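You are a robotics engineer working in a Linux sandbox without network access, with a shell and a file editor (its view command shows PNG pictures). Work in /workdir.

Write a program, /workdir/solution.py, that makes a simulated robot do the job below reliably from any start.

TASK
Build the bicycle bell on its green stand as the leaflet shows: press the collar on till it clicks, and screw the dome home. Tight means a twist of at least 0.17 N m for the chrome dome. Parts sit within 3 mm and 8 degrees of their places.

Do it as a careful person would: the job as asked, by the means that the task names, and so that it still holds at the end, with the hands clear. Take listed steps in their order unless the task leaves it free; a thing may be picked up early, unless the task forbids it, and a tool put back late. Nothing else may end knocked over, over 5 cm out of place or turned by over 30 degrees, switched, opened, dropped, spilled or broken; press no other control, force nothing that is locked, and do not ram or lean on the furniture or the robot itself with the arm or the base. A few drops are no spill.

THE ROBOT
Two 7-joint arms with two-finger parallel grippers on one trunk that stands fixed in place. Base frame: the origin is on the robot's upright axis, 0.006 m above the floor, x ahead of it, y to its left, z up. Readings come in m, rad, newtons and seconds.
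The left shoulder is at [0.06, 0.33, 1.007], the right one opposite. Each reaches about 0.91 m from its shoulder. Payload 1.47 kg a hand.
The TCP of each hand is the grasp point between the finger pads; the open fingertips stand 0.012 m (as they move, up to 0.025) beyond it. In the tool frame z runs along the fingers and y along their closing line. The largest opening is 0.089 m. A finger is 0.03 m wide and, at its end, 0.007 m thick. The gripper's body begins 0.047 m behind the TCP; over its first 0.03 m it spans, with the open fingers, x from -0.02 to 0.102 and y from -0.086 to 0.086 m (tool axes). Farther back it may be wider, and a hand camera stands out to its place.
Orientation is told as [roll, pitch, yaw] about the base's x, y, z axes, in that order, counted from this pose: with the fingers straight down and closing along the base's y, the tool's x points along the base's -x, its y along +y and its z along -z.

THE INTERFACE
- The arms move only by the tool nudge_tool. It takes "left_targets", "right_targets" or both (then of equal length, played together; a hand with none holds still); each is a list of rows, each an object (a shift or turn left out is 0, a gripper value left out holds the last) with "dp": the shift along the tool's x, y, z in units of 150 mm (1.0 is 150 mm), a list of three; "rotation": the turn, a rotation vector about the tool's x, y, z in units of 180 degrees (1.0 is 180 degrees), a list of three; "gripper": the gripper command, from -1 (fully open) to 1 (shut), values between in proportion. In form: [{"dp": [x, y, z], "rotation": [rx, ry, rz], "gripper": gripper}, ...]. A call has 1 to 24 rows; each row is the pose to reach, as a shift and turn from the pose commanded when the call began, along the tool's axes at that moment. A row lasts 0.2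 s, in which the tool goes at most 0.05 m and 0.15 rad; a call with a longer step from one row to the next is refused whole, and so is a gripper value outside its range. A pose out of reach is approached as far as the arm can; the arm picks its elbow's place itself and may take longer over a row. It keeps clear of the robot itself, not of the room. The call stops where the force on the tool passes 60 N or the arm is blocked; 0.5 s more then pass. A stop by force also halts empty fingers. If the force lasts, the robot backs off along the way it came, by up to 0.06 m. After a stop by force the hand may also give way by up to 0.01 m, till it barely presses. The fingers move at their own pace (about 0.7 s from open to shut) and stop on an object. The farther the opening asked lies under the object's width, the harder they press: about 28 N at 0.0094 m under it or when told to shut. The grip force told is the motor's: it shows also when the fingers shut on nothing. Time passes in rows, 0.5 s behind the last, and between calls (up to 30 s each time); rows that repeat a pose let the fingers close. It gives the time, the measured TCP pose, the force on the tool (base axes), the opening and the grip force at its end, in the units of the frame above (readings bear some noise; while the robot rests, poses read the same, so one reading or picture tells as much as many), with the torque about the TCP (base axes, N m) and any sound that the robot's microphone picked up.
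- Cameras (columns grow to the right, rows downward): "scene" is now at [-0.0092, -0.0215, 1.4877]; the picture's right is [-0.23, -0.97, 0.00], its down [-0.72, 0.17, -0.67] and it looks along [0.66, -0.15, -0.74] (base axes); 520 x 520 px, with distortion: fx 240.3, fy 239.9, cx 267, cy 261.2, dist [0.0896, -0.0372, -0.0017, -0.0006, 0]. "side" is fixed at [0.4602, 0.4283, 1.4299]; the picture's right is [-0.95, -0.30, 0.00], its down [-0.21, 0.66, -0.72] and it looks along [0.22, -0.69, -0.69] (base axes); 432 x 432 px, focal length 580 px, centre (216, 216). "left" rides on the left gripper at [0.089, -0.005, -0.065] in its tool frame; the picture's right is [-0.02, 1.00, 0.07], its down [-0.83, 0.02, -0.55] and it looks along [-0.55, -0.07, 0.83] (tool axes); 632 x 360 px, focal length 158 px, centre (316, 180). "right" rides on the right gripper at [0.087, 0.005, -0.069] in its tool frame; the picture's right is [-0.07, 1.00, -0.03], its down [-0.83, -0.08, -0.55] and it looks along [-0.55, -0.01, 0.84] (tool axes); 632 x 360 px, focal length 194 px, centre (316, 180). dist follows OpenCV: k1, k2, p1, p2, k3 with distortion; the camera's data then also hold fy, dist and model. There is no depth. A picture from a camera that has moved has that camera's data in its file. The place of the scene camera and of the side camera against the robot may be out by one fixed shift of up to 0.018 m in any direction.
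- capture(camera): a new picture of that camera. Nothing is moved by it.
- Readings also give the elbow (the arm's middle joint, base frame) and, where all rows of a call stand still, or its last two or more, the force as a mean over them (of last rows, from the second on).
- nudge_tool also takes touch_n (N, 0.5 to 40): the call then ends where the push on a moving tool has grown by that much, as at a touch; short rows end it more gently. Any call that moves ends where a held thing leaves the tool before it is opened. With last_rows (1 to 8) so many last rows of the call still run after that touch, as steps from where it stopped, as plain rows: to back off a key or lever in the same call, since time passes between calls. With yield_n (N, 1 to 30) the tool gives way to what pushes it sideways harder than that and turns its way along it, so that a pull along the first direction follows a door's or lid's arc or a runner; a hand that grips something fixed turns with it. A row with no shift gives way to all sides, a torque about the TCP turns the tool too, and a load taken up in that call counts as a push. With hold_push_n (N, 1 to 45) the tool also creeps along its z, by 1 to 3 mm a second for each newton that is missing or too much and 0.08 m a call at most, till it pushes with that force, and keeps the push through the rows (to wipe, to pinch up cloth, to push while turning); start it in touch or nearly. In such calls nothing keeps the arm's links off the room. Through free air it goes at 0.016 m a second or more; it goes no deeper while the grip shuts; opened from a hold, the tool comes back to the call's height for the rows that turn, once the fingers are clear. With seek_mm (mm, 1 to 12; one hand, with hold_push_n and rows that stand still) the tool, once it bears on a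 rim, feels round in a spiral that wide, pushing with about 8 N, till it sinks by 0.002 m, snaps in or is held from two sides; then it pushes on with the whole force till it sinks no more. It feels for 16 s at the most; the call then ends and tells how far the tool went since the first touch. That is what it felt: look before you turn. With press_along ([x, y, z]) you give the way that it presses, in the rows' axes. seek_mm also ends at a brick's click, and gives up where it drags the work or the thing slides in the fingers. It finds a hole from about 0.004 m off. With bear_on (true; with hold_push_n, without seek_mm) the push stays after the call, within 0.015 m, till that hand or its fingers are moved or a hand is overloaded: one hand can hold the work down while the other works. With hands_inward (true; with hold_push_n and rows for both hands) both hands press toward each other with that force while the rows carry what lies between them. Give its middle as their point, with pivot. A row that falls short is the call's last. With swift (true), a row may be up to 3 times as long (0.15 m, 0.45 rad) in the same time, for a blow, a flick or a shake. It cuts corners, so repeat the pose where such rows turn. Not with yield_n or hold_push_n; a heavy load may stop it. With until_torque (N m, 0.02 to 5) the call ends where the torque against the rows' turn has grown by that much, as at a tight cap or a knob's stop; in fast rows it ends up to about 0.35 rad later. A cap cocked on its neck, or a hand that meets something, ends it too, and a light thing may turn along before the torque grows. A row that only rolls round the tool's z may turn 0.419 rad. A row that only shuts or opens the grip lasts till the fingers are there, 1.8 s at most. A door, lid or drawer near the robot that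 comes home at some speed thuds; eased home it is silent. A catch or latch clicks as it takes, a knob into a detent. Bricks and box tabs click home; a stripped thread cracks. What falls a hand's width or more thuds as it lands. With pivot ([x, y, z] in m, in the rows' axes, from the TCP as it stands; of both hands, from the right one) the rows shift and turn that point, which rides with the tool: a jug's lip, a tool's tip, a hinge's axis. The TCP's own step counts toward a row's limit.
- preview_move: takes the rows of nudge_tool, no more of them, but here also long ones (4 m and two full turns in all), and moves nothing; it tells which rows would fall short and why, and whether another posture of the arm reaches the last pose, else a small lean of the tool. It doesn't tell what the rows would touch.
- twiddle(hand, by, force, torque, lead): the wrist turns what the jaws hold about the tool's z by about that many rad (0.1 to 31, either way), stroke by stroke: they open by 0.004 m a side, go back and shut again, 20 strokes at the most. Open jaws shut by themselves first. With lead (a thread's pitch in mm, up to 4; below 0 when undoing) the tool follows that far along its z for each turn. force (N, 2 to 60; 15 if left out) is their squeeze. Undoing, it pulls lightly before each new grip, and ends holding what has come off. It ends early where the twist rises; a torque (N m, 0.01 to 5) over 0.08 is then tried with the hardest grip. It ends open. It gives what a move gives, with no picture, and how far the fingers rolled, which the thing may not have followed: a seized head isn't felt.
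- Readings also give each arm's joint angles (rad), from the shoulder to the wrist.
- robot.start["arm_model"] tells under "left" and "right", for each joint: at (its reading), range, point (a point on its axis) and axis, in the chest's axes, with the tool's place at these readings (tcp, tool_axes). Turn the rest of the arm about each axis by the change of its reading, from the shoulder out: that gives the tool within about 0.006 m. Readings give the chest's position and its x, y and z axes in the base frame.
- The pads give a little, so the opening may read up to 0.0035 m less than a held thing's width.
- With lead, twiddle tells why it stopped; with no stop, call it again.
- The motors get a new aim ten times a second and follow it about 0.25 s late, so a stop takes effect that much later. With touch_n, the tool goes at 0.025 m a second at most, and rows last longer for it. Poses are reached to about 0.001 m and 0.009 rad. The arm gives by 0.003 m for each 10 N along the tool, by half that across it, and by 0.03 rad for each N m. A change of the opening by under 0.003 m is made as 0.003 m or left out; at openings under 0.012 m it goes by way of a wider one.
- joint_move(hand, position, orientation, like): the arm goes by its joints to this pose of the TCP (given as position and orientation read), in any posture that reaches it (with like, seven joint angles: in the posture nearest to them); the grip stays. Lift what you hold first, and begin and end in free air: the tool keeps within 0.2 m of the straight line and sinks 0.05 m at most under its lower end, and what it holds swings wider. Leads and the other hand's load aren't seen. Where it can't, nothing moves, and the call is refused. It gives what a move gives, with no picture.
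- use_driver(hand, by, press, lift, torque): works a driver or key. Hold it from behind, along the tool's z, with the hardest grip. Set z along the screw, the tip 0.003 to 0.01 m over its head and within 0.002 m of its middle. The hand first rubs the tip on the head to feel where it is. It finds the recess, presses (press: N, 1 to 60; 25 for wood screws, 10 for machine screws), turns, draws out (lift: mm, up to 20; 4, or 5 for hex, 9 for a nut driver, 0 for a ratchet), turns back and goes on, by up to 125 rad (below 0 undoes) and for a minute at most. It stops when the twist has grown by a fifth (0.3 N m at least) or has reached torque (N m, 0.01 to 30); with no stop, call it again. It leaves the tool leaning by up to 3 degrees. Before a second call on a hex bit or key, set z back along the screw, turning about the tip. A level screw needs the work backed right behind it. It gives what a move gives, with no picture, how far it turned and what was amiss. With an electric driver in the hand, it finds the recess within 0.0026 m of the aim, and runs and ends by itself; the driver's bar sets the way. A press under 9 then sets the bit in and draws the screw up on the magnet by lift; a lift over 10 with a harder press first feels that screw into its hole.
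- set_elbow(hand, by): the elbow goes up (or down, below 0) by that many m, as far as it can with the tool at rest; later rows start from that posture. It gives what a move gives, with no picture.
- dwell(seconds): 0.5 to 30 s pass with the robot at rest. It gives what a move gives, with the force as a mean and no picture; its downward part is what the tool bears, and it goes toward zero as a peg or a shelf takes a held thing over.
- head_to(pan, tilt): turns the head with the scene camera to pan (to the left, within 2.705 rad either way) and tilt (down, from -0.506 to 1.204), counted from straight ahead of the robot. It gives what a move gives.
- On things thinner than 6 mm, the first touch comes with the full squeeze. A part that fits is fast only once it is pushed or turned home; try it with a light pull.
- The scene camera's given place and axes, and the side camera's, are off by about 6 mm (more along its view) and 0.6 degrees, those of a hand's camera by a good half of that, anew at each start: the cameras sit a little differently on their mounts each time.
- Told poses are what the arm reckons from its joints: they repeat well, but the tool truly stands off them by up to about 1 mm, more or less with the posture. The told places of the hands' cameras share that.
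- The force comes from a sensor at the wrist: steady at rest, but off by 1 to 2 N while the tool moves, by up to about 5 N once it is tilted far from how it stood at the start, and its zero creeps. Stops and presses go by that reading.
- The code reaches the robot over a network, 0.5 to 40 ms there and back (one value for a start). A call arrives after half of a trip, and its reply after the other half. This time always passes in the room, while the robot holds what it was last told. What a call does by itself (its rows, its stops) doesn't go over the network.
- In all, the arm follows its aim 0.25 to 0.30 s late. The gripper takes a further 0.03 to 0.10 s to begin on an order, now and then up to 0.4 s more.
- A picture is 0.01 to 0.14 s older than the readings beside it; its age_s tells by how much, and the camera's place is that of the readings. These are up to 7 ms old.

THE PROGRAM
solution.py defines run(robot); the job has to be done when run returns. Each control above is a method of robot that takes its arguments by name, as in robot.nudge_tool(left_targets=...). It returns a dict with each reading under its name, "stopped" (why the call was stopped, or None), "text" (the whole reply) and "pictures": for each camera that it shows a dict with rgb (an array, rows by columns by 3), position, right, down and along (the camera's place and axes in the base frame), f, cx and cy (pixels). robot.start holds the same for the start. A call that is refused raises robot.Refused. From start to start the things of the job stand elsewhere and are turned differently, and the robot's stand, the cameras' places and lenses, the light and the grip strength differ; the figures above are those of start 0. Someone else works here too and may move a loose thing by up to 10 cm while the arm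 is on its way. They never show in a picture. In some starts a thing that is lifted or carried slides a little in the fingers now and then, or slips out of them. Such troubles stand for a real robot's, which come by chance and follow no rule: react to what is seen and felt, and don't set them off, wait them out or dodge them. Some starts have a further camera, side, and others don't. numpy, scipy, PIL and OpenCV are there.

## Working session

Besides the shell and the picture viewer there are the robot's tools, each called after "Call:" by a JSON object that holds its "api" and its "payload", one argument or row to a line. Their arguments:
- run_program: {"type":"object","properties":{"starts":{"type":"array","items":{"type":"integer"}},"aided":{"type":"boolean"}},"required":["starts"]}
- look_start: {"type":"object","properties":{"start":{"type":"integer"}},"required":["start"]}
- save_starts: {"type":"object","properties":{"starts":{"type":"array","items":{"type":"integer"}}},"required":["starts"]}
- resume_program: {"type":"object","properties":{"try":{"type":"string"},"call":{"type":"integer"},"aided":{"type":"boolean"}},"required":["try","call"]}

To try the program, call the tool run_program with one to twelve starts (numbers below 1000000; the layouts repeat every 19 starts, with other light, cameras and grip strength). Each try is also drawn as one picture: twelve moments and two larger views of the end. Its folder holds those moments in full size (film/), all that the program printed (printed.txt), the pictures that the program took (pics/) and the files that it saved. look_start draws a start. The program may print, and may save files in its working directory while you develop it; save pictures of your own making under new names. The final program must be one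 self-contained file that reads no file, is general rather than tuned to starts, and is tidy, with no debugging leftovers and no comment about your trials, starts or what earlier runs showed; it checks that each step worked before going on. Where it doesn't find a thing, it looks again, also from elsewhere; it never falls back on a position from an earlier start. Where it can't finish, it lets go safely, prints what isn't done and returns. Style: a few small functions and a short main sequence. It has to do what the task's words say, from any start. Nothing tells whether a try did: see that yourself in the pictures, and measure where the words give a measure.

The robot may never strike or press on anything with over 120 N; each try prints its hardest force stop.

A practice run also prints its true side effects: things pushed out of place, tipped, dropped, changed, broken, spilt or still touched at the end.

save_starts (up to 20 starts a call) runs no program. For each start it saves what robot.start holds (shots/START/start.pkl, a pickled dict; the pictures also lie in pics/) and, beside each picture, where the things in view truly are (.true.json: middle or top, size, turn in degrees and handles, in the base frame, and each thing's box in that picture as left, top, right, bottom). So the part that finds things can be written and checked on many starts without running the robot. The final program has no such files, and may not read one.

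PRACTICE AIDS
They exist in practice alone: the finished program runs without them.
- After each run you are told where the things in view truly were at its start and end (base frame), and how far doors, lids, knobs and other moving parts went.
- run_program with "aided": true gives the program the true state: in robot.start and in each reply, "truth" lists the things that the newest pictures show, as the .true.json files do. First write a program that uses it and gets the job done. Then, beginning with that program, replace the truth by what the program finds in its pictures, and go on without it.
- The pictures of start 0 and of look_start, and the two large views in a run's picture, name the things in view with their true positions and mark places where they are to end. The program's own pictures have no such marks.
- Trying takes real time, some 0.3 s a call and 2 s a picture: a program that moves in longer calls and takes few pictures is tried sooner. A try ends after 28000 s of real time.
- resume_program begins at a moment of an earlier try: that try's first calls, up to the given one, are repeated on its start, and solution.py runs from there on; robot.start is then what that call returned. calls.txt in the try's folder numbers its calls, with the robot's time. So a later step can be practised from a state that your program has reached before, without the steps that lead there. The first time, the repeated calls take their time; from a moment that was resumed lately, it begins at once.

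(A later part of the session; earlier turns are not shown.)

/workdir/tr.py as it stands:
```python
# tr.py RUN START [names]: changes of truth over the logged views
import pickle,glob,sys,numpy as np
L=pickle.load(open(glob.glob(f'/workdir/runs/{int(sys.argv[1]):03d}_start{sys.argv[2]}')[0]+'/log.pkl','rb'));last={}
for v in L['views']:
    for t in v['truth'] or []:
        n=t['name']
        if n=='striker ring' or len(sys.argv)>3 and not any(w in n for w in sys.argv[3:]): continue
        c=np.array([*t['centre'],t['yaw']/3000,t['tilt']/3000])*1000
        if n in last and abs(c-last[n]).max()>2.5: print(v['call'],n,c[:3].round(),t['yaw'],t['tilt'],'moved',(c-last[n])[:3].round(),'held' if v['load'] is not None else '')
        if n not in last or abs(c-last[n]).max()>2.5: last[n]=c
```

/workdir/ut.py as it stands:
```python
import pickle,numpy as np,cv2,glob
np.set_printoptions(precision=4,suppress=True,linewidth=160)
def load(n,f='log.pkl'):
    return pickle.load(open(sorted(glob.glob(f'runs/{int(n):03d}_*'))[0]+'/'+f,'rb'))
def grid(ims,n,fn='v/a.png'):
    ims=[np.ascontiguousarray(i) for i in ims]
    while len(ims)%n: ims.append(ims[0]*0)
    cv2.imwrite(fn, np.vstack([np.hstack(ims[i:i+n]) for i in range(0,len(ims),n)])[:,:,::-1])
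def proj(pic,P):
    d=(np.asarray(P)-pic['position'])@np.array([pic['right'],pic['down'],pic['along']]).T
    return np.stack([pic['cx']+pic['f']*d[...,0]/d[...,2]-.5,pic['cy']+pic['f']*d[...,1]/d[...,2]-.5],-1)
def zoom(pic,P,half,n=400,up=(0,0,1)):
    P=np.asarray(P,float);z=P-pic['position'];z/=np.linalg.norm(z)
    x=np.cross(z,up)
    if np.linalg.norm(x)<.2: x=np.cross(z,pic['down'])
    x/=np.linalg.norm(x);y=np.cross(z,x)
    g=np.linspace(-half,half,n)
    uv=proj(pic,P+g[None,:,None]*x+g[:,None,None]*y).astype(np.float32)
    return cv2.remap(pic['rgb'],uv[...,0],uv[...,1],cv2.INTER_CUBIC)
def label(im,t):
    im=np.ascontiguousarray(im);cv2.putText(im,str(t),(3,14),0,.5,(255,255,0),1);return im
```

```bash
cd /workdir && cat src/e_bench.py src/f_find.py
```

```text
# ---------------------------------------------------------------- the bench

class Ground:
    """The heights of the table, the boards and the stand, where a part may lie."""

    def __init__(self, bench):
        self.origin = bench.board_pose @ shift(-320, -150, -bench.size * BOARD_THICKNESS)
        self.points = apply(self.origin, plane((0, 740, 2), (0, 270, 2), 0))
        flat, far = self.points.reshape(-1, 3), 1e7
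        flat[:, 2] += far * np.max([shape.exits(apply(inv(pose), flat), far * UP) for shape, pose in bench.things()[1:3]], 0)

    def under(self, points):
        cells = (apply(inv(self.origin), points)[..., :2] / 2).round().astype(int)
        return self.points[cells[..., 1].clip(0, len(self.points) - 1), cells[..., 0].clip(0, len(self.points[0]) - 1), 2]


class Bench:
    """What is known of the work place, and the ways of the hands through it."""

    def __init__(self, robot):
        self.robot = robot
        self.hands = [Hand(robot, side) for side in ("left", "right")]
        self.set_kit(np.eye(4), 1.0)

    def set_kit(self, pose, size):
        self.pose, self.board_pose, self.size = pose, pose, size
        self.stand, self.parts = stand_shape(size), kit_parts(size)
        self.set_next_edge(-250)

    def set_next_edge(self, edge):
        self.boards, self.surroundings = boards_shape(self.size, edge), surroundings_shape(self.size, edge)
        self.ground = Ground(self)

    def seat(self, part):
        """Where the part belongs; the rings' pins turn with the spinner."""
        spinner = self.parts[3]
        if part.name == "ring" and spinner.fitted:
            return spinner.pose @ inv(spinner.seat) @ part.seat
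        return self.pose @ part.seat

    def pegs(self, part):
        return [self.board_pose @ shift(*self.size * np.array(peg)) for peg in PEGS.get(part.name, [])]

    def things(self, but=None):
        away = [but] + [hand.load for hand in self.hands]
        return [(self.surroundings, self.board_pose), (self.boards, self.board_pose), (self.stand, self.pose),
                *[(part.shape, part.pose) for part in self.parts if part.pose is not None and part not in away]]

    def room(self, hand, pose):
        """The room about a hand and its load, if it stood at this pose."""
        room = gap(hand_shape(round(hand.opening)), pose, self.things())
        return gap(hand.load.shape, pose @ hand.grip, self.things(), room) if hand.load else room

    def passable(self, hand, start, end, room):
        return all(hand.reaches(pose, -4) and self.room(hand, pose) > room for pose in hand.line(start, end, 12))

    def routes(self, hand, goal):
        """The ways that are free: straight, or else up, across and down."""
        if self.passable(hand, hand.pose, goal, 12):
            yield [goal]
        for height in (70, 100, 130, 160, 200, 260):
            start, end = (hand.raised(pose, at(self.pose)[2] + height) for pose in (hand.pose, goal))
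            if (self.passable(hand, start, end, 12) and self.passable(hand, end, goal, 1)
                    and self.passable(hand, hand.pose, start, min(1, self.room(hand, hand.pose) - 1))):
                yield [start, end, goal]

    def move(self, hand, goal):
        if goal is not hand.home:
            self.park(but=hand)
        route = next(self.routes(hand, goal), None)
        if route is None:
            raise Trouble(f"no way is free for the {hand.side} hand")
        hand.glide(*route)

    def park(self, but=None):
        for hand in self.hands:
            if hand is not but and norm(at(hand.pose) - at(hand.home)) > 10:
                self.move(hand, hand.home)

    def set_jaws(self, hand, opening):
        """Sets empty jaws, after rising as far as they need for room."""
        sweep = [hand_shape(width) for width in range(round(opening), round(hand.opening) + 1, -10)]
        for height in range(0, 150, 15):
            pose = hand.raised(hand.pose, at(hand.pose)[2] + height)
            if all(gap(shape, pose, self.things()) > 8 for shape in sweep):
                break
        if height:
            hand.glide(pose)
        hand.set_jaws(opening)

    def viewpoint(self, hand, target, distance, roll, pitch=0):
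        """The best pose with this roll from which the hand's camera sees the target, or None."""
        outward = turn(z=np.arctan2(*(target - hand.shoulder)[1::-1]))
        choices = itertools.product((0, 20, 45, 80, 130), (0, 12, 24, 36), (20, 35, 8))
        for farther, tilt, dip in sorted(choices, key=lambda c: c[0] + c[1] + abs(c[2] - 20)):
            sight = apply(turn(y=-dip * DEG), (0, 0, distance + farther))
            pose = (shift(*target) @ outward @ turn(y=-tilt * DEG) @ turn(z=roll + np.pi) @ turn(y=pitch * DEG)
                    @ DOWN @ shift(*-at(hand.mount) - sight))
            eye = apply(pose, at(hand.mount))
            if hand.reaches(pose, 6) and self.room(hand, pose) > 12 and not any(
                    shape.hides(apply(inv(place), [target + 8 * UP]), apply(inv(place), eye))[0]
                    for shape, place in self.things()[:3] if shape.distances(apply(inv(place), [target]))[0] > 15):
                return pose
        return None

    def look_from(self, hand, pose):
        self.move(hand, pose)
        return hand.look()

    def inspect(self, target, distance=105, count=2, hands=None):
        """Close pictures of a place from different sides."""
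        hand = min(hands or self.hands, key=lambda hand: norm(target - hand.shoulder))
        self.set_jaws(hand, OPEN)
        poses = [self.viewpoint(hand, target, distance, roll) for roll in np.linspace(-2.5, 2.5, 11)]
        poses = [pose for pose in poses if pose is not None]
        if not poses:
            raise Trouble("a place cannot be seen")
        sights = np.array([apply(pose, at(hand.mount)) - target for pose in poses])
        costs, views = norm(sights, axis=1), []
        for _ in range(count):
            best = np.argmin(costs + [6 * abs(hand.wrist(pose)[1] - hand.wrist(hand.pose)[1]) for pose in poses])
            views.append(self.look_from(hand, poses[best]))
            costs += 200 * (0.6 - norm(unit(sights) - unit(sights[best]), axis=1)).clip(0)
        return views


# ---------------------------------------------------------------- finding the stand

def blur(image, sigma):
    return cv2.GaussianBlur(np.asarray(image, np.float32), (0, 0), sigma)


def peaks(scores, count, apart):
    """The indices of the highest peaks."""
    tops = np.argwhere(scores == maximum_filter(scores, apart))
    return sorted(map(tuple, tops), key=lambda top: -scores[top])[:count]


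def green_patches(views):
    """The places in the work space where the pictures agree on a green patch of the stand's size."""
    points = np.array([plane((400, 900, 8), (-500, 500, 8), z) for z in range(700, 840, 10)])
    green = -np.ma.stack([view.tints_at(points)[..., 1] for view in views]).clip(-0.2, 0.05).mean(0).filled(0)
    scores = np.array([blur(layer, 3) - 1.5 * blur(layer, 8) for layer in green])
    return [points[top] for top in peaks(scores, 6, (9, 11, 11))]


def fit_kit(hands, views, pose, size, errors, reaches):
    """Fits the stand's pose, the kit's size and the errors of the hands. Gives the agreement and these."""
    stand, board = stand_shape(size), board_shape(size)
    layers = [(view, *layer) for view in views for layer in ((stand, ()), (board, [(stand, pose)]))]
    pads = [(view, pad_shape(view.opening), None) for view in views[::2]]

    def changed(change):
        return pose @ shift(*change[:3]) @ turn(z=change[3] * DEG), size * (1 + change[4]), errors + change[5:]

    def place(change):
        new_pose, new_size, new_errors = changed(change)
        for hand, error in zip(hands, np.split(new_errors, 2)):
            hand.set_errors(error[:6], error[6:])
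        grown = new_pose @ np.diag([new_size / size] * 3 + [1])
        return [grown] * len(layers) + [view.tool @ DOWN for view, _, _ in pads]

    change = fit(layers + pads, place, [10, 10, 10, 8, 0.05] + [3, 3, 5, 0.3, 0.3, 0.3, 0.3, 0.3, 0.3] * 2, reaches)
    shares = [view.agreement(shape, pose, screens) for (view, shape, screens), pose in zip(layers, place(change))]
    return np.mean(shares), *changed(change)


def spot_stand(hands, views):
    """The stand's pose, the kit's size and the errors of the hands, roughly; None if it is not in the pictures."""
    for point in green_patches(views):
        facing = np.arctan2(point[1], point[0]) - np.pi / 2
        poses = [shift(*point + z * UP) @ turn(z=facing + skew * DEG) for z in (-8, 12) for skew in (-10, 0, 10)]
        fits = [fit_kit(hands, views, pose, 1.0, np.zeros(18), (10, 8, 8, 6, 5, 4, 3, 2)) for pose in poses]
        agreement, *best = max(fits, key=lambda found: found[0])
        if agreement > 0.45:
            return best
    return None


def find_stand(bench):
    """Looks over the table from on high, from new places until the stand shows."""
    for ahead, sideways in ((620, (1, 0.3)), (560, (1.4, 0.6)), (500, (1, 0.4))):
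        views = []
        for hand in bench.hands:
            for share in sideways:
                hand.glide(shift(ahead, share * hand.shoulder[1], 1060) @ turn(y=-35 * DEG) @ turn(z=np.pi) @ DOWN)
                views.append(hand.look())
            hand.glide(hand.home)
        if found := spot_stand(bench.hands, views):
            return fit_kit(bench.hands, views, *found, (2,))[1:], views
    raise Trouble("the green stand is not to be seen")


def measure_kit(bench):
    """Looks at the stand from all round, which also tells how the cameras sit on the hands."""
    for _ in range(3):
        (pose, size, errors), overview = find_stand(bench)
        bench.set_kit(pose, size)
        sights = [(hand, bench.viewpoint(hand, apply(pose, (0, 0, RIM + 10)), distance, roll, pitch))
                  for hand in bench.hands
                  for roll, distance, pitch in ((-2.3, 190, 0), (-1.5, 110, -20), (-0.7, 190, 20), (0, 115, 0),
                                                (0.7, 190, -20), (1.5, 130, 15), (2.3, 115, -10))]
        views = [bench.look_from(hand, sight) for hand, sight in sights if sight is not None]
        agreement, pose, size, _ = fit_kit(bench.hands, views, pose, size, errors, (8, 6, 5, 4, 3, 2, 2, 2))
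        say('kit', agreement, at(pose), at(pose) - at(bench.pose), size, len(views), _)  #dev
        if agreement > 0.55:
            bench.set_kit(pose, size)
            return learn_wood(bench, overview + views)
        bench.park()
    raise Trouble("the stand cannot be measured")


def learn_wood(bench, views):
    """Notes how the board and the table look to each camera."""
    areas = [plane((-200, 200, 12), (-90, 80, 12), 0), plane((245, 420, 8), (-100, 90, 8), -BOARD_THICKNESS)]
    for hand in bench.hands:
        tints = [[view.tints_at(apply(bench.pose, area)) for view in views if view.hand is hand] for area in areas]
        hand.wood = [np.ma.median(np.ma.stack(area).reshape(-1, 3), axis=0).filled(0) for area in tints]


# ---------------------------------------------------------------- finding the parts

def likeness(view, name):
    """For each pixel, the chance that it shows such a part."""
    def density(mean, spread):
        return np.exp(-0.5 * (((view.tints - mean) / spread) ** 2).sum(2)) / np.prod(spread)

    if not view.likeness:
        parts = {other: density(view.hand.wood[0] + mean, spread) for other, (mean, spread) in LOOKS.items()}
        wood = sum(density(mean - (0.15, 0, 0), (0.35, 0.035, 0.045)) for mean in view.hand.wood)
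        rest = 0.2 * sum(parts.values()) + wood + 0.3
        view.likeness = {other: blur(share / (0.8 * share + rest), 0.8) for other, share in parts.items()}
    return view.likeness[name]


def colour_cover(views, part, poses):
    """For each pose, how far the pictures have the part's colour where it would be."""
    points = part.flesh @ poses[:, :3, :3].transpose(0, 2, 1) + poses[:, None, :3, 3]
    return np.mean([sample(likeness(view, part.name), view.pixels(points)).mean(1) for view in views], axis=0)


def likely_spots(bench, views, part):
    """The places on the bench that look most like the part."""
    points = bench.ground.points + 6 * UP
    seen = [view.shows(points.reshape(-1, 3), [(bench.stand, bench.pose)]).reshape(points.shape[:2]) for view in views]
    chances = [sample(likeness(view, part.name), view.pixels(points)) for view in views]
    chance = np.sum(np.multiply(seen, chances), axis=0) / (np.sum(seen, axis=0) + 0.5)
    chance[points[..., 2] > at(bench.pose)[2] + 10] *= 0.15
    width = {"dome": 7, "lever": 3, "spinner": 3}.get(part.name, 1.7)
    scores = blur(chance, width) - blur(chance, 3 * width)
    for other in bench.parts:
        if other is not part and other.pose is not None:
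            near = norm(points - other.middle(), axis=2) < other.shape.radius + 10
            scores[near] *= other.shape.distances(apply(inv(other.pose), points[near])) > 5
    for peg in bench.pegs(part):
        scores *= 1 + np.exp(-norm(points - at(peg), axis=2) / 40)
    return [points[top] for top in peaks(scores, 4, 15)]


def climb(bench, views, part, spot, tipping, count):
    """Resting poses near the spot in which the part covers its own colour, the best first."""
    skin = part.shape.sparse - part.shape.middle
    skin = skin[skin[:, 2] < skin[:, 2].min() + 1] if tipping < 0.5 else skin

    def settle(turns, middles):
        points = skin @ turns.transpose(0, 2, 1) + middles[:, None]
        heights = middles[:, 2] + (bench.ground.under(points) - points[..., 2]).max(1)
        poses = np.tile(np.eye(4), (count, 1, 1))
        poses[:, :3, :3] = turns
        poses[:, :3, 3] = np.c_[middles[:, :2], heights] - turns @ part.shape.middle
        return poses, colour_cover(views, part, poses) - 0.004 * heights

    def spin(angle):
        return Rotation.from_rotvec(CHANCE.normal(0, angle, (count, 3)) * (tipping, tipping, 1)).as_matrix()

    poses, scores = settle(spin(2), spot + CHANCE.normal(0, 4, (count, 3)))
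    for step in np.geomspace(1, 0.08, 90):
        middles = poses[:, :3, :3] @ part.shape.middle + poses[:, :3, 3] + CHANCE.normal(0, 5 * step, (count, 3))
        new_poses, new_scores = settle(spin(0.5 * step) @ poses[:, :3, :3], middles)
        better = new_scores > scores
        poses[better], scores[better] = new_poses[better], new_scores[better]
    return poses[np.argsort(-scores)]


def distinct(part, poses, count):
    """The first poses that differ from each other."""
    kept = []
    for pose in poses:
        if len(kept) < count and all(np.trace((inv(other) @ pose @ same)[:3, :3]) < 2.9
                                     for other in kept for same in part.twins):
            kept.append(pose)
    return kept


def match(views, part, pose, screens):
    """How well the pictures show the part at this pose (0 to 1)."""
    edges = np.mean([view.agreement(part.shape, pose, screens) for view in views])
    return edges * np.sqrt(colour_cover(views, part, pose[None])[0])


def recognise(bench, views, part, spot):
    """How well the part is seen near the spot, and its pose."""
    screens = bench.things(part)[1:]

    def standing(pose):
        pose = fit_pose(views, part.shape, pose, [2, 2, 0.1, 0.001, 0.001, 10], screens=screens)
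        return 1.15 * match(views, part, pose, screens), pose

    def lying(pose):
        for reaches in ((5, 4, 3, 2), (3, 2, 2)):
            skin = apply(pose, part.shape.sparse)
            pose = shift(z=-max(0, np.min(skin[:, 2] - bench.ground.under(skin)))) @ pose
            pose = fit_pose(views, part.shape, pose, [2, 2, 0.2, 5, 5, 10], reaches, screens)
        return match(views, part, pose, screens), pose

    upright = [peg for peg in bench.pegs(part) if norm(at(peg) - spot) < 20]
    upright += list(climb(bench, views, part, spot, 0, 30)[:6:2])
    tipped = distinct(part, climb(bench, views, part, spot, 0.1, 40), 2)
    if part.name != "dome":
        tipped += distinct(part, climb(bench, views, part, spot, 1, 200), 10)
    if part.pose is not None:
        tipped.append(part.pose)
    return max([*map(standing, upright), *map(lying, tipped)], key=lambda one: one[0])


def next_edge(bench, views):
    """Where the neighbouring board ends, to the left of the kit."""
    local = plane((-330, bench.size * BOARD_X[0] - 10, 1), (-70, 70, 4), 0)
    unlike = [abs(view.tints_at(apply(bench.board_pose, local)) - view.hand.wood[0]).sum(2) for view in views]
    profile = np.ma.median(np.ma.vstack(unlike), axis=0).filled(0)
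    return local[0, 2 + np.argmax(profile[4:] - profile[:-4]), 0]


def survey(bench, distance=220):
    """Looks over the bench for the parts whose places are not known."""
    views = [view for x in (210, 0, -190) for view in bench.inspect(apply(bench.board_pose, (x, -20, 0)), distance)]
    bench.set_next_edge(next_edge(bench, views[-2:]))
    say('edge', next_edge(bench, views[-2:]))  #dev
    for part in sorted((part for part in bench.parts if part.pose is None), key=lambda part: -part.shape.radius):
        found = [(0.22, None)]
        for rank, spot in enumerate(likely_spots(bench, views, part)):
            square = spot + box((-8, 8), (-8, 8), (0,))
            clear = [view for view in views if view.shows(square, [(bench.stand, bench.pose)]).all()]
            if clear and found[-1][0] < 0.45:
                quality, pose = recognise(bench, clear, part, spot)
                found.append((quality * 0.8 ** rank, pose))
        part.pose = max(found, key=lambda one: one[0])[1]
        say('survey', part.name, np.array([one[0] for one in found[1:]]), check(part))  #dev


def track_stand(bench, views):
    """Keeps up with the stand, which is loose, and with what is fitted on it."""
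    screens = bench.things()[3:] + [(hand.load.shape, hand.pose @ hand.grip) for hand in bench.hands if hand.load]
    pose = fit_pose(views, bench.stand, bench.pose, [1, 1, 0.01, 0.001, 0.001, 1], (4, 3, 2, 2), screens)
    agreement = np.mean([view.agreement(bench.stand, pose, screens) for view in views])
    say(' stand', agreement, at(pose)[:2] - at(bench.pose)[:2], heading(inv(bench.pose) @ pose) / DEG)  #dev
    if agreement < 0.3:
        raise Trouble("the stand has been moved")
    for part in bench.parts:
        if part.fitted:
            part.pose = pose @ inv(bench.pose) @ part.pose
    bench.pose = pose


def locate(bench, part):
    """Takes a close look at a loose part; if it is not where it was, searches the bench."""
    for distance in (220, 180, 270, 200):
        if part.pose is None:
            survey(bench, distance)
        if part.pose is not None:
            quality, pose = recognise(bench, bench.inspect(part.middle(), count=3), part, part.middle())
            part.pose = pose if quality > 0.25 else None
            say('locate', part.name, quality, check(part))  #dev
        if part.pose is not None:
            return
    raise Trouble(f"the {part.name} is not to be seen")
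```

```bash
cd /workdir && cat src/g_grasp.py src/h_build.py; cat dev_wrap.py; cat lg.sh
```

```text
# ---------------------------------------------------------------- planning a grasp

RELEASE, STROKE, TIGHT = 5.0, np.pi / 2, 0.23


@dataclasses.dataclass
class Plan:
    """The hand takes a part at the pick pose and lets it go at the put pose: on its seat, or else on the board."""
    hand: Hand
    pick: np.ndarray
    opening: float
    width: float
    grip: np.ndarray
    put: np.ndarray
    fits: bool


def by_cost(choices):
    return [choice[1:] for choice in sorted(choices, key=lambda choice: choice[0])]


def hand_room(things, pose, opening):
    """The room about a hand at this pose and on its way down to it."""
    room = 4.0
    for height in (0, 4, 10, 20):
        if room > 0:
            room = gap(hand_shape(round(opening)), above(pose, height), things, room)
    return room


def pick_room(bench, part, pose, width):
    """The room about a hand that takes the part at this pose, and the opening to come with."""
    room = gap(hand_shape(round(width)), pose, bench.things(part), 4)
    if room < 0.4:
        return room, width
    choices = []
    for opening in width + np.array([14, 9, 5]):
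        choices.append((min(room, hand_room(bench.things(), pose, opening)), opening))
        if choices[-1][0] > 0.8 * room:
            break
    return max(choices)


def tool_on(frame, width, offset, tilt):
    """The pose of a tool with its fingertips on a hold, set off along the pads and tilted camera side up."""
    return frame @ DOWN @ turn(y=tilt) @ shift(offset, 0, 2 - fingertip(width))


def fitting_grips(bench, hand, part):
    """The best grips (with cost, width and the tool's pose) in which the hand can bring the part onto its seat."""
    things, seat, choices, found = bench.things(part), bench.seat(part), [], []
    for (rank, (frame, width)), twin, flip, offset, tilt in itertools.product(
            enumerate(part.holds[:2 if part.name == "spinner" else 1]), part.twins[:max(1, part.symmetry // 2)],
            (0, np.pi), (0, -5, 5), (0, -6, 6, -12, 12)):
        grip = inv(tool_on(frame @ turn(z=flip), width, offset, tilt * DEG))
        put = seat @ twin @ inv(grip)
        sweep = [about(at(seat), turn(z=-share * STROKE)) @ put for share in ((0, 0.5, 1) if part.name == "dome" else (0,))]
        if hand.reaches(above(put, part.entry + 8), 2) and all(hand.reaches(pose, 3) for pose in sweep):
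            choices.append((2 * rank + 0.1 * abs(offset) + 0.4 * abs(tilt), width, grip, sweep))
    for cost, width, grip, sweep in sorted(choices, key=lambda choice: choice[0]):
        if len(found) > 1 and cost > sorted(one[0] for one in found)[1]:
            break
        room = min(hand_room(things, above(pose, part.slack), width + spare) for pose in sweep for spare in (0, RELEASE))
        if room > 0.3:
            found.append((cost + 1 / room - 0.25, width, grip, sweep[0]))
    return sorted(found, key=lambda one: one[0])[:2]


def direct_plans(bench, part):
    """The plans that take the part straight to its seat, the best first."""
    plans = []
    for hand in bench.hands:
        for (cost, width, grip, put), twin in itertools.product(fitting_grips(bench, hand, part), part.twins):
            pick = part.pose @ twin @ inv(grip)
            if lean(pick @ DOWN) < 32 * DEG and hand.reaches(pick, 4) and hand.reaches(above(pick, 30), 2):
                room, opening = pick_room(bench, part, pick, width)
                if room > 0.4:
                    cost += 2 / room + 0.2 * abs(hand.wrist(pick)[1] - hand.wrist(put)[1])
                    plans.append((cost, Plan(hand, pick, opening, width, grip, put, True)))
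    return [plan for plan, in by_cost(plans)]


def free_spots(bench, part, hands):
    """Places on the board that these hands reach from above, the roomiest first."""
    things, choices = bench.things(part), []
    for x, y in itertools.product(range(-190, 191, 20), (-84, -72, -55, -35, -10, 15)):
        point = apply(bench.board_pose, (bench.size * x, bench.size * y, 0))
        ring = np.vstack([point + circle(radius, 4) for radius in range(4, 50, 4)])
        taken = np.any([shape.distances(apply(inv(pose), ring)) < 3 for shape, pose in things], axis=0)
        room = norm(ring - point, axis=1)[taken].min(initial=50)
        if any(hand.reaches(shift(*point + 50 * UP) @ turn(z=np.pi) @ DOWN, 25) for hand in hands) and room > 14:
            choices.append((0.4 * max(0, -55 - y) + 0.04 * abs(x) - room, point))
    return [point for point, in by_cost(choices)]


def resting_puts(bench, hand, part, grip, width, tilt, spots):
    """The poses at which a tool with this tilt can set the part down on one of the spots."""
    things, tool = bench.things(part), DOWN @ turn(y=tilt)
    skin = apply(tool @ grip, part.shape.sparse)
    tool = shift(*-apply(tool @ grip, part.shape.middle)[:2], -skin[:, 2].min()) @ tool
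    fingers = hand_shape(round(width)).sparse
    if apply(tool, fingers[fingers[:, 2] > -10])[:, 2].min() < 0.5:
        return
    feet = part.shape.sparse[skin[:, 2] < skin[:, 2].min() + 2]
    poses = [(rank, shift(*spot) @ turn(z=heading(bench.board_pose) + yaw * DEG) @ tool)
             for rank, spot in enumerate(spots) for yaw in range(0, 360, 15)]
    for pose, in by_cost((rank + 4 * abs(hand.wrist(pose)[1]), pose) for rank, pose in poses
                         if hand.reaches(pose, 6) and hand.reaches(above(pose, 40), 2)):
        under = bench.ground.under(apply(pose @ grip, feet)[:, None] + box((-5, 5), (-5, 5), (0,)))
        if (np.ptp(under) < 1 and hand_room(things, pose, width + RELEASE + 3) > 0.4
                and gap(hand_shape(round(width + 30)), above(pose, 6), things) > 5
                and gap(part.shape, pose @ grip, things[:1] + things[2:]) > 8):
            yield pose


def level_holds(part):
    """The holds that lie about level: (frame, width, slope, the part's pose once narrow jaws have squared it)."""
    for (frame, width), twin, flip in itertools.product(part.holds, part.twins, (0, np.pi)[:1 + (part.symmetry < ROUND)]):
        hold = part.pose @ twin @ frame @ turn(z=flip)
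        slope = np.arcsin(hold[2, 1].clip(-1, 1))
        level = shift(*at(hold)) @ turn(z=np.arctan2(-hold[0, 1], hold[1, 1]))
        if abs(slope) < 38 * DEG and width < 20:
            yield level, width, slope, level @ turn(x=-slope) @ inv(level) @ part.pose @ twin
        elif abs(slope) < 38 * DEG:
            yield level @ turn(x=slope), width, slope, part.pose @ twin


def resting_turns(part, pose):
    """The turns about y after which the part lies steadily, each with a cost: nothing if it ends upright."""
    angles = np.arange(-180, 180, 3) * DEG
    skin = apply(pose, part.shape.sparse) - apply(pose, part.flesh.mean(0))
    heights = (np.outer(np.sin(angles), skin[:, 0]) - np.outer(np.cos(angles), skin[:, 2])).max(1)
    turns = [(30 + 40 * max(0, lean(turn(y=angle) @ pose) - np.pi / 2), angle)
             for angle in angles[-heights == maximum_filter(-heights, 5, mode="wrap")]]
    return turns + [(0, np.arctan2(-pose[0, 2], pose[2, 2]))] * int(abs(pose[1, 2]) < 0.5)


def interim_plans(bench, part):
    """Plans that set the part down where it is easier to take, the best first."""
    fitters = [hand for hand in bench.hands if fitting_grips(bench, hand, part)]
    spots, choices = free_spots(bench, part, fitters), []
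    for frame, width, slope, pose in level_holds(part):
        turns = resting_turns(part, inv(frame) @ pose)
        for hand, tilt, offset in itertools.product(bench.hands, np.arange(-36, 73, 9) * DEG, range(-12, 13, 3)):
            pick = tool_on(frame, width, offset, tilt)
            if hand.reaches(pick, 4) and hand.reaches(above(pick, 30), 2):
                cost = 4 * tilt ** 2 + abs(offset / 8) ** 3 + 6 * abs(slope) + 0.3 * abs(hand.wrist(pick)[1])
                choices += [(cost + extra + 2 * (tilt + angle) ** 2 + (hand not in fitters),
                             hand, pick, width, inv(pick) @ pose, tilt + angle)
                            for extra, angle in turns if -40 * DEG < tilt + angle < 96 * DEG]
    for hand, pick, width, grip, tilt in by_cost(choices):
        room, opening = pick_room(bench, part, pick, width)
        if room > 0.8 and gap(hand_shape(round(width + 2)), np.eye(4), [(part.shape, grip)]) > 0.3:
            for put in itertools.islice(resting_puts(bench, hand, part, grip, width, tilt, spots), 3):
                yield Plan(hand, pick, opening, width, grip, put, False)


def choose_plan(bench, part):
    """The best plan that the arm can carry out."""
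    for plan in itertools.islice(itertools.chain(direct_plans(bench, part)[:8], interim_plans(bench, part)), 60):
        hand, height = plan.hand, at(bench.pose)[2] + 130
        bench.park(but=hand)
        if hand.can_follow(hand.raised(plan.pick, height), plan.pick, hand.raised(plan.pick, height),
                           hand.raised(plan.put, height), plan.put):
            say('plan', part.name, hand.side, 'FIT' if plan.fits else 'interim', 'w', plan.width, plan.opening, 'lean', lean(plan.pick @ DOWN) / DEG, lean(plan.put @ DOWN) / DEG, 'ends', lean(plan.put @ plan.grip) / DEG, 'at', at(inv(bench.pose) @ plan.put @ plan.grip), 'yaw', heading(inv(bench.pose) @ plan.put) / DEG, 'grip', at(plan.grip), 'room', pick_room(bench, part, plan.pick, plan.width)[0])  #dev
            return plan
    raise Trouble(f"the {part.name} cannot be taken where it lies")


# ---------------------------------------------------------------- handling the parts

def pick_up(bench, part, plan):
    """Takes the part, after a last look from just over it."""
    hand = plan.hand
    bench.set_jaws(hand, plan.opening)
    bench.move(hand, above(plan.pick, 30))
    view, screens = hand.look(), bench.things(part)[1:]
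    pose = fit_pose([view], part.shape, part.pose, [2, 2, 0.01, 0.001, 0.001, 3], screens=screens)
    say(' hover', match([view], part, pose, screens), at(pose) - at(part.pose))  #dev
    if match([view], part, pose, screens) < 0.15 or norm(at(pose) - at(part.pose)) > 2.5:
        raise Trouble(f"the {part.name} has been moved")
    hand.glide(above(plan.pick, 16), step=8)
    if hand.lower(plan.pick, (10, 6, 3, 0)) > 2:
        raise Trouble(f"the fingers did not get down to the {part.name}")
    hand.set_jaws(0)
    hand.load, hand.grip = part, inv(hand.pose) @ plan.pick @ plan.grip
    hand.grip[1, 3] = plan.grip[1, 3]
    say(' closed', hand.opening, plan.width, at(inv(plan.pick) @ hand.pose), hand.force)  #dev
    hand.look()  #dev
    hand.glide(above(hand.pose, 30), step=5)
    say(' lifted', hand.opening)  #dev
    hand.look()  #dev
    if hand.opening < 0.5 * plan.width:
        raise Trouble(f"the {part.name} did not come along")


def check_grip(hand, view):
    """Sees how the part sits between the pads."""
    part = hand.load

    def place(change):
        return [view.tool @ about(fingertip(hand.opening) * UP, nudge(change)) @ hand.grip]

    change = fit([(view, part.shape, ())], place, [0.5, 0.3, 0.5, 0.5, 2, 0.5], (4, 3, 2, 2))
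    say(' in hand', change, match([view], part, place(change)[0], ()))  #dev
    hand.grip = inv(view.tool) @ place(change)[0]


def release(hand, spare=RELEASE):
    hand.load.pose, hand.load = hand.pose @ hand.grip, None
    hand.set_jaws(hand.opening + spare)
    hand.look()  #dev
    hand.glide(above(hand.pose, 25), step=6)


def set_down(bench, hand, put):
    bench.move(hand, above(put, 15))
    hand.look()  #dev
    height = hand.lower(put, (6, 2, -0.5))
    say(' set down', height, hand.force)  #dev
    release(hand, RELEASE + 3)


def insert(bench, hand, put):
    """Lines the held part up with its pin and slides it down."""
    part = hand.load
    relative = inv(bench.seat(part)) @ put
    bench.move(hand, above(put, part.entry + 8))
    hand.glide(above(put, part.entry + 4), step=8)
    view = hand.look()
    track_stand(bench, [view])
    check_grip(hand, view)
    goal = bench.seat(part) @ relative
    goal = shift(*at(bench.seat(part)) - at(goal @ hand.grip)) @ goal
    height = hand.lower(goal, (part.entry + 3, part.entry + 1, *np.arange(part.entry - 3, part.slack + 1, -5), part.slack - 1))
    say(' lowered', height, at(hand.pose) - at(goal), hand.force)  #dev
    hand.look()  #dev
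    return goal


def misfit(bench, part):
    """How far the part is from its seat, in millimetres and in degrees."""
    error = inv(bench.seat(part)) @ part.pose
    return norm(at(error)), max(lean(error), abs(heading(error)) * (part.symmetry < ROUND)) / DEG


def review(bench, hand, part):
    """Looks at the bell, notes how its parts sit, and tells whether this one is on its seat."""
    views = bench.inspect(apply(bench.seat(part), part.shape.middle), count=3, hands=[hand])
    track_stand(bench, views)
    for other in (bench.parts[0], bench.parts[3]):
        if other.fitted:
            other.pose = fit_pose(views, other.shape, other.pose, [0.3, 0.3, 0.01, 0.001, 0.001, 5], screens=bench.things(other)[2:])
            say('  ', other.name, at(inv(bench.seat(other)) @ other.pose), heading(inv(bench.seat(other)) @ other.pose) / DEG)  #dev
    screens = bench.things(part)[2:]
    poses = [fit_pose(views, part.shape, bench.seat(part) @ shift(z=height), [1, 1, 1, 2, 2, 6], screens=screens)
             for height in np.arange(0, part.entry + 2, 3)]
    qualities = [match(views, part, pose, screens) for pose in poses]
    part.pose = poses[np.argmax(qualities)]
    distance, angle = misfit(bench, part)
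    say('review', part.name, np.array(qualities), at(inv(bench.seat(part)) @ part.pose), angle, check(part))  #dev
    return max(qualities) > 0.2 and distance < 2.5 and angle < 6


def press_collar(bench, hand, put):
    """Presses on the collar with the fingertips, on both sides of the post, until it clicks."""
    collar, opening = bench.parts[6], 5.2 * bench.size + 2.6
    goal = put.copy()
    goal[:3, 3] = apply(bench.seat(collar), (0, 0, COLLAR * bench.size)) - fingertip(opening) * put[:3, 2]
    bench.move(hand, above(goal, 20))
    hand.set_jaws(opening)
    track_stand(bench, [hand.look()])
    height = hand.lower(goal, (14, 10, 7, 4, -1))
    say(' touch', height, hand.opening)  #dev
    for force in range(5, 46, 5):
        hand.play([hand.pose] * 8, hand.opening, hold_push_n=force, yield_n=2)
        if clicked := "snap" in hand.reply.get("heard", ""):
            break
    say(' pressed', force, clicked, at(hand.pose) - at(goal))  #dev
    hand.play([hand.pose] * 10, hand.opening, hold_push_n=1, yield_n=1.5)
    hand.set_jaws(17)
    hand.glide(above(hand.pose, 20), step=6)
    return clicked


def screw_dome(bench, hand, start):
    """Turns the dome down stroke by stroke, then tightens it by the twist felt at the wrist."""
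    axis, width = at(bench.pose), hand.opening
    for _ in range(24):
        sunk = shift(z=at(hand.pose)[2] - at(start)[2])
        free = hand.play([shift(z=-1.5) @ sunk @ about(axis, turn(z=-angle)) @ start
                          for angle in np.linspace(0, STROKE, 14)[1:]], until_torque=0.07)
        sunk = shift(z=at(hand.pose)[2] - at(start)[2])
        say(' stroke', at(sunk)[2], hand.force, hand.torque[2] * 1000, heading(hand.pose @ inv(start)) / DEG)  #dev
        hand.set_jaws(width + 8)
        hand.glide(above(sunk @ start, 1.5))
        hand.feel(sunk @ start)
        slack = hand.torque[2]
        hand.set_jaws(0)
        if not free:
            break
    twist = 0
    for _ in range(20):
        hand.play([about(axis, turn(z=-np.clip((TIGHT + 0.015 - twist) / 0.012, 1, 5) * DEG)) @ hand.pose] * 3)
        twist = hand.torque[2] - slack
        say(' twist', twist * 1000, hand.force, heading(hand.pose @ inv(start)) / DEG)  #dev
        if twist > TIGHT:
            return True
    return False


def fit_part(bench, part):
    """One go at a part: it either ends fitted or lies better for the next go."""
    locate(bench, part)
    plan = choose_plan(bench, part)
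    pick_up(bench, part, plan)
    if not plan.fits:
        return set_down(bench, plan.hand, plan.put)
    goal = insert(bench, plan.hand, plan.put)
    fast = part.name != "dome" or screw_dome(bench, plan.hand, goal)
    release(plan.hand)
    fast = fast and (part.name != "collar" or press_collar(bench, plan.hand, goal))
    part.fitted = review(bench, plan.hand, part) and fast


def recover(bench):
    for hand in bench.hands:
        if hand.load:
            hand.load.pose, hand.load = None, None
        if at(hand.pose)[2] < at(bench.pose)[2] + 130:
            hand.glide(above(hand.pose, 25), step=6)


def run(robot):
    bench = Bench(robot)
    for hand in bench.hands:
        hand.unfold()
    measure_kit(bench)
    for part in bench.parts:
        for _ in range(5):
            try:
                fit_part(bench, part)
            except Trouble as trouble:
                print("TROUBLE", trouble)
                recover(bench)
            if part.fitted:
                break
        else:
            print("NOT DONE", part.name)
            break
    bench.park()


# ---- development wrapper
import pickle, traceback, sys
np.set_printoptions(precision=2, suppress=True, linewidth=200)
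LOG = []
DEV = {"calls": 0, "truth": {}, "bench": None}
class Spy:
    def __init__(s, robot):
        s._r = robot; s.start = robot.start; s.Refused = robot.Refused; s.note(robot.start)
    def note(s, r):
        if r.get("truth"):
            names = {t["name"] for t in r["truth"]}
            for n in names:
                new = [t for t in r["truth"] if t["name"] == n]
                if len(new) >= len(DEV["truth"].get(n, [])): DEV["truth"][n] = new
        DEV["last"] = r
    def __getattr__(s, name):
        def call(**kw):
            DEV["calls"] += 1
            r = getattr(s._r, name)(**kw); s.note(r)
            extra = {k: v for k, v in r.items() if k not in s.start and k not in ("truth", "pictures", "text", "stopped") and "mean" not in k and "joints allow" not in k and "stopped in" not in k}
            if name != "capture" and "every row" not in r["text"] and (extra or r.get("stopped")): print("   #%d" % DEV["calls"], name, (r.get("stopped") or "")[:90], str(extra)[:400])
            return r
        return call
def say(*a): print("#%d" % DEV["calls"], *[round(float(x), 2) if isinstance(x, (float, np.floating)) else x for x in a])
NAMES={'lever':'thumb lever','spring':'lever spring','cog':'cog','spinner':'spinner','ring':'striker ring','collar':'collar','dome':'chrome dome'}
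def check(part):
    if part.pose is None: return "none"
    s = "%s lean %.0f" % (apply(inv(DEV["bench"].board_pose), at(part.pose)).round(1), lean(part.pose) / DEG)
    T = DEV["truth"].get(NAMES[part.name])
    if not T: return s
    t = min(T, key=lambda t: norm(1000 * np.array(t["centre"]) - part.middle()))
    return s + " | true d %s tilt %s" % ((1000 * np.array(t["centre"]) - part.middle()).round(1), t["tilt"])
_look = Hand.look
def look(self):
    v = _look(self); b = DEV["bench"]; r = DEV["last"]
    pic = dict(r["pictures"][self.side]); pic["rgb"] = cv2.imencode(".png", pic["rgb"])[1]
    v.n = len(LOG)
    LOG.append(dict(call=DEV["calls"], tag="/".join(f.name for f in traceback.extract_stack()[-6:-1]), side=self.side, pic=pic, w=self.opening, truth=r.get("truth"),
                    stand=b.pose, board=b.board_pose, size=b.size, parts=[p.pose for p in b.parts], load=b.parts.index(self.load) if self.load else None, grip=self.grip,
                    told_mount=self.told_mount, errors=[(h.mount_error, h.arm_error) for h in b.hands]))
    return v
Hand.look = look
_init = Bench.__init__
def init(self, robot): DEV["bench"] = self; _init(self, robot)
Bench.__init__ = init
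_run = run
def run(robot):
    import io; out = sys.stdout; sys.stdout = buf = io.StringIO()
    try: _run(Spy(robot))
    except Exception: traceback.print_exc(file=sys.stdout)
    finally:
        sys.stdout = out; text = buf.getvalue(); open("full.txt", "w").write(text)
        print("\n".join(l[:200] for l in text.splitlines() if any(w in l for w in ("TROUBLE", "NOT DONE", "Error", "Not done", "interim")))[-600:])
        b = DEV["bench"]
        pickle.dump(dict(views=LOG, start=dict(b.robot.start), truth=DEV["truth"], errors=[(h.mount_error, h.arm_error) for h in b.hands], stand=b.pose, board=b.board_pose, size=b.size), open("log.pkl", "wb"))
#!/bin/bash
# lg.sh RUN START [from to]
awk -v a=${3:-0} -v b=${4:-99999} '{n=$1; sub("#","",n); if (n+0>=a && n+0<=b || n+0==0) print}' /workdir/runs/$(printf %03d $1)_start$2/full.txt | sed -E "s/ +/ /g; s/\[ /[/g; s/hand would fall short': 'row [0-9, ]*//; s/\(1 is at the shoulder\)//; s/; another posture.*//; s/stopped in row ([0-9]+) \((left|right) hand\)/row \1/; s/the force on the tool changed by as much as was asked; the/touch/" | cut -c1-${W:-210}
```

```bash
cd /workdir && W=260 ./lg.sh 19 13 235 300; python3 tr.py 19 13 spinner | head -30; cat show.py | head -60; cat ed.py; cat st.py; cat t8.py
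```

```text
#238 stand 0.62 [-0.01 0.26] 0.12
#238 lever [-0. 0.34 0.04] 0.23
#238 review cog [0.32 0.31 0.27 0.16 0.15] [0.07 -0.05 0.32] 0.59 [13.7 0.1 62.5] lean 1 | true d [-0.1 -0.2 -0.1] tilt 0
#249 locate spinner 0.68 [-94.8 -94.9 0. ] lean 0 | true d [-0.3 -0.3 0. ] tilt 0
 #250 preview_move {'right (row 16: joint 7 at its end ; short by 0.004 m and 1.222 rad
#251 plan spinner right FIT w 11.8 25.8 lean 0.0 0.0 ends 0.0 at [0. -0. 62.13] yaw 180.0 grip [0. 0. 34.89] room 4
#255 hover 0.04 [0.26 -0.63 0. ]
TROUBLE the spinner has been moved
#267 locate spinner 0.56 [-90. -115.6 7.9] lean 128 | true d [-0.1 0.4 -0.3] tilt 129
#268 plan spinner right interim w 2.85 16.85 lean 9.0 18.0 ends 90.0 at [197.01 -10.04 6.18] yaw 89.98 grip [22.4 12.78 22.16] room 2.09
#273 hover 0.59 [-0.44 0.15 0. ]
#279 closed 3.2 2.85 [-0.1 -0.42 -1.55] [-0.1 0.4 3.8]
#282 lifted 2.9
#290 set down 1.07 [1.6 -0.2 2.2]
255 spinner [547. -87. 760.] -177.0 129 moved [-19.   8.  -9.] 
281 spinner [548. -88. 761.] 166.0 90 moved [ 1. -1.  1.] held
284 spinner [548. -89. 789.] 166.0 90 moved [ 0. -1. 28.] held
287 spinner [ 595. -388.  779.] 169.0 90 moved [  47. -299.  -10.] held
293 spinner [ 595. -385.  766.] 176.0 115 moved [  0.   3. -13.] 
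298 spinner [ 595. -384.  766.] 177.0 123 moved [0. 1. 0.] 
328 spinner [ 594. -384.  796.] 177.0 122 moved [-1.  0. 30.] held
332 spinner [ 594. -388.  779.] 79.0 86 moved [  0.  -4. -17.] held
338 spinner [ 595. -388.  765.] 79.0 90 moved [  1.   0. -14.] 
368 spinner [ 594. -387.  794.] 79.0 90 moved [-1.  1. 29.] held
372 spinner [ 561. -181.  785.] 48.0 2 moved [-33. 206.  -9.] held
378 spinner [ 561. -180.  769.] 48.0 0 moved [  0.   1. -16.] 
409 spinner [ 561. -180.  799.] 48.0 0 moved [ 0.  0. 30.] held
413 spinner [ 641. -206.  862.] 79.0 0 moved [ 80. -26.  63.] held
423 spinner [ 641. -207.  831.] 79.0 0 moved [  0.  -1. -31.] held
# show.py RUN START from to [part] [half] : logged views with beliefs
from lib import *
import sys
a=sys.argv;b,V=views(a[1],a[2]);W=[v for v in V if int(a[3])<=v.r['call']<=int(a[4])]
ims=[]
for v in W:
    if len(a)>5:
        i=int(a[5]);p=b.parts[i];T=v.tool@v.r['grip'] if v.r['load']==i else v.r['parts'][i]
        if T is None: continue
        ims.append(label(draw(v,[(p.shape,T)] if len(a)<8 else [],apply(T,p.shape.middle),float(a[6]) if len(a)>6 else 35,360),f"{v.r['call']} {v.tag.split('/')[-1]}"))
    else: ims.append(label(cv2.resize(v.rgb,None,fx=.8,fy=.8,interpolation=cv2.INTER_AREA),f"{v.r['call']} {v.hand.side} {v.tag.split('/')[-1]}"))
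grid(ims,min(len(ims),4 if len(a)>5 else 3))
def sub(f,a,b):
    s=open(f).read(); assert a in s,(f,a); open(f,'w').write(s.replace(a,b))
def between(f,a,b,new):
    s=open(f).read(); i=s.index(a); j=s.index(b,i) if b else len(s); open(f,'w').write(s[:i]+new+s[j:])
# python3 st.py RUN [call] > state snippet for resumed tries
import sys,pickle,glob,base64,numpy as np
L=pickle.load(open(sorted(glob.glob(f'/workdir/runs/{int(sys.argv[1]):03d}_*'))[0]+'/log.pkl','rb'))
s=dict(L['start']);s['pictures']={k:{a:b for a,b in p.items() if a!='rgb'} for k,p in s['pictures'].items()}
V=[v for v in L['views'] if len(sys.argv)<3 or v['call']<=int(sys.argv[2])+1][-1]
d=dict(start=s,errors=L['errors'],stand=V['stand'],board=V['board'],size=L['size'],parts=V['parts'])
print(f'''
import base64,pickle
def restore(robot):
    d=pickle.loads(base64.b64decode({base64.b64encode(pickle.dumps(d))!r}))
    robot.start=d['start'];b=Bench(robot);b.set_kit(d['stand'],d['size']);b.board_pose=d['board']
    for h,e in zip(b.hands,d['errors']): h.mount_error,h.arm_error=e;h.rest()
    for p,T in zip(b.parts,d['parts']): p.pose=T
    return b
''')
from lib import *
import sys
for s in [int(a) for a in sys.argv[1:]]:
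    b,V=views(15,s);S=[v for v in V if 'survey' in v.tag];learn_wood(b,V[:18]);e=next_edge(b,S[-2:]);b.set_next_edge(e);print('start',s,'edge',e,b.size)
    it=iter([S[0:2],S[2:4],S[4:6]]);b.inspect=lambda *a:next(it)
    survey(b)
    for h in b.hands: h.can_follow=lambda *a:True
    for p in b.parts:
        t=time.time()
        try: pl=choose_plan(b,p)
        except Trouble as e: print(e);pl=None
        if pl and not pl.fits:
            p.pose=pl.put@pl.grip
            try: pl=choose_plan(b,p)
            except Trouble as e: print(e)
        print('   t %.1f'%(time.time()-t))
        p.pose=b.seat(p);p.fitted=True
```

```bash
cd /workdir && sed -n 245,258p runs/019_start13/calls.txt | cut -c1-400
```

```text
245 433.6 s capture
246 439.0 s nudge_tool
247 439.9 s nudge_tool
248 441.0 s dwell
249 441.0 s capture
250 442.5 s preview_move
251 442.6 s preview_move
252 444.3 s nudge_tool
253 447.9 s nudge_tool
254 448.9 s dwell
255 448.9 s capture
256 451.2 s nudge_tool
257 453.1 s nudge_tool
258 455.4 s nudge_tool
```

```bash
cd /workdir && python3 show.py 19 13 240 267 && cat lib.py && ls runs/019_start13 runs/019_start13/film
```

```text
import glob as _g
for _f in sorted(_g.glob('/workdir/src/[a-y]_*.py')): exec(compile(open(_f).read(),_f,'exec'))
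def say(*a): print(*[round(float(x), 2) if isinstance(x, (float, np.floating)) else x for x in a])
def check(p): return ''
from ut import load,grid,label
import pickle,time
np.set_printoptions(precision=2,suppress=True,linewidth=170)
class FakeRobot:
    def __init__(s,n): s.start=pickle.load(open(f'/workdir/shots/{n}/start.pkl','rb')) if isinstance(n,int) else n
def draw(v,items,P,half,n=450,gamma=.75,screens=()):
    eye=at(v.camera);z=unit(P-eye);x=unit(np.cross(z,UP if abs(z[2])<.97 else v.camera[:3,1]));y=np.cross(z,x);g=np.linspace(-half,half,n)
    im=cv2.remap(v.rgb,v.pixels(P+g[None,:,None]*x+g[:,None,None]*y).astype(np.float32),None,cv2.INTER_CUBIC)
    im=(255*(im/255.)**gamma).astype(np.uint8)
    for (shape,T),col in zip(items,itertools.cycle([(0,255,0),(255,255,0),(0,255,255),(255,0,255)])):
        pts,_,_=v.outline(shape,T,screens);d=apply(T,pts)-eye;d=d*(norm(P-eye)/(d@z))[:,None]
        for a,b in (np.stack([d@x,d@y],1)/half+1)/2*(n-1):
            if 0<a<n and 0<b<n: cv2.circle(im,(int(a*16),int(b*16)),12,col,-1,cv2.LINE_AA,4)
    return im
def old_views(n,start=0):
    R=FakeRobot(start);H={s:Hand(R,s) for s in('left','right')};V=[]
    for r in load(n):
        h=H[r['side']];h.opening=r['w']*1000;v=View(r['pic'],h);v.tag=r['tag'];v.truth=r['truth'];V.append(v)
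    return H,V
def views(n,start=None):
    d=sorted(_g.glob(f'/workdir/runs/{int(n):03d}_start{"*" if start is None else start}'))[0];L=pickle.load(open(d+'/log.pkl','rb'))
    b=Bench(FakeRobot(L['start']));b.set_kit(L['stand'],L['size']);b.board_pose=L['board']
    for h,e in zip(b.hands,L['errors']): h.mount_error,h.arm_error=e
    V=[]
    for i,r in enumerate(L['views']):
        h=b.hands[r['side']=='right'];h.opening=r['w'];h.told_mount=r['told_mount'];p=dict(r['pic']);p['rgb']=cv2.imdecode(p['rgb'],1);v=View(p,h);v.r=r;v.tag=r['tag'];v.n=i;V.append(v)
    b.L=L
    return b,V
def beliefs(b,v):
    r=v.r;it=[(b.stand,r['stand'])]
    it+=[(p.shape,v.tool@r['grip'] if i==r['load'] else T) for i,(p,T) in enumerate(zip(b.parts,r['parts'])) if T is not None]
    return it
def sub(f,a,b):
    s=open(f).read(); assert a in s,(f,a); open(f,'w').write(s.replace(a,b))
def starts(n): return sorted(int(d.split('start')[1]) for d in _g.glob(f'/workdir/runs/{int(n):03d}_*'))
NAMES={'lever':'thumb lever','spring':'lever spring','cog':'cog','spinner':'spinner','ring':'striker ring','collar':'collar','dome':'chrome dome'}
def truth_of(b,part):
    return min(b.L['truth'][NAMES[part.name]],key=lambda t:t['centre'][2]-.01*t['centre'][1])
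def true_pose(b,part):
    t=truth_of(b,part);R=turn(z=(t['yaw']+(35.8 if part.name=='lever' else 0))*DEG)
    return shift(*1000*np.array(t['centre'])-apply(R,part.shape.middle))@R
runs/019_start13:
calls.txt
film
film.png
full.txt
log.pkl
pics
printed.txt
solution.py

runs/019_start13/film:
00_0s.png
01_39s.png
02_97s.png
03_143s.png
04_217s.png
05_307s.png
06_481s.png
07_668s.png
08_823s.png
09_965s.png
10_1188s.png
11_1364s.png
```

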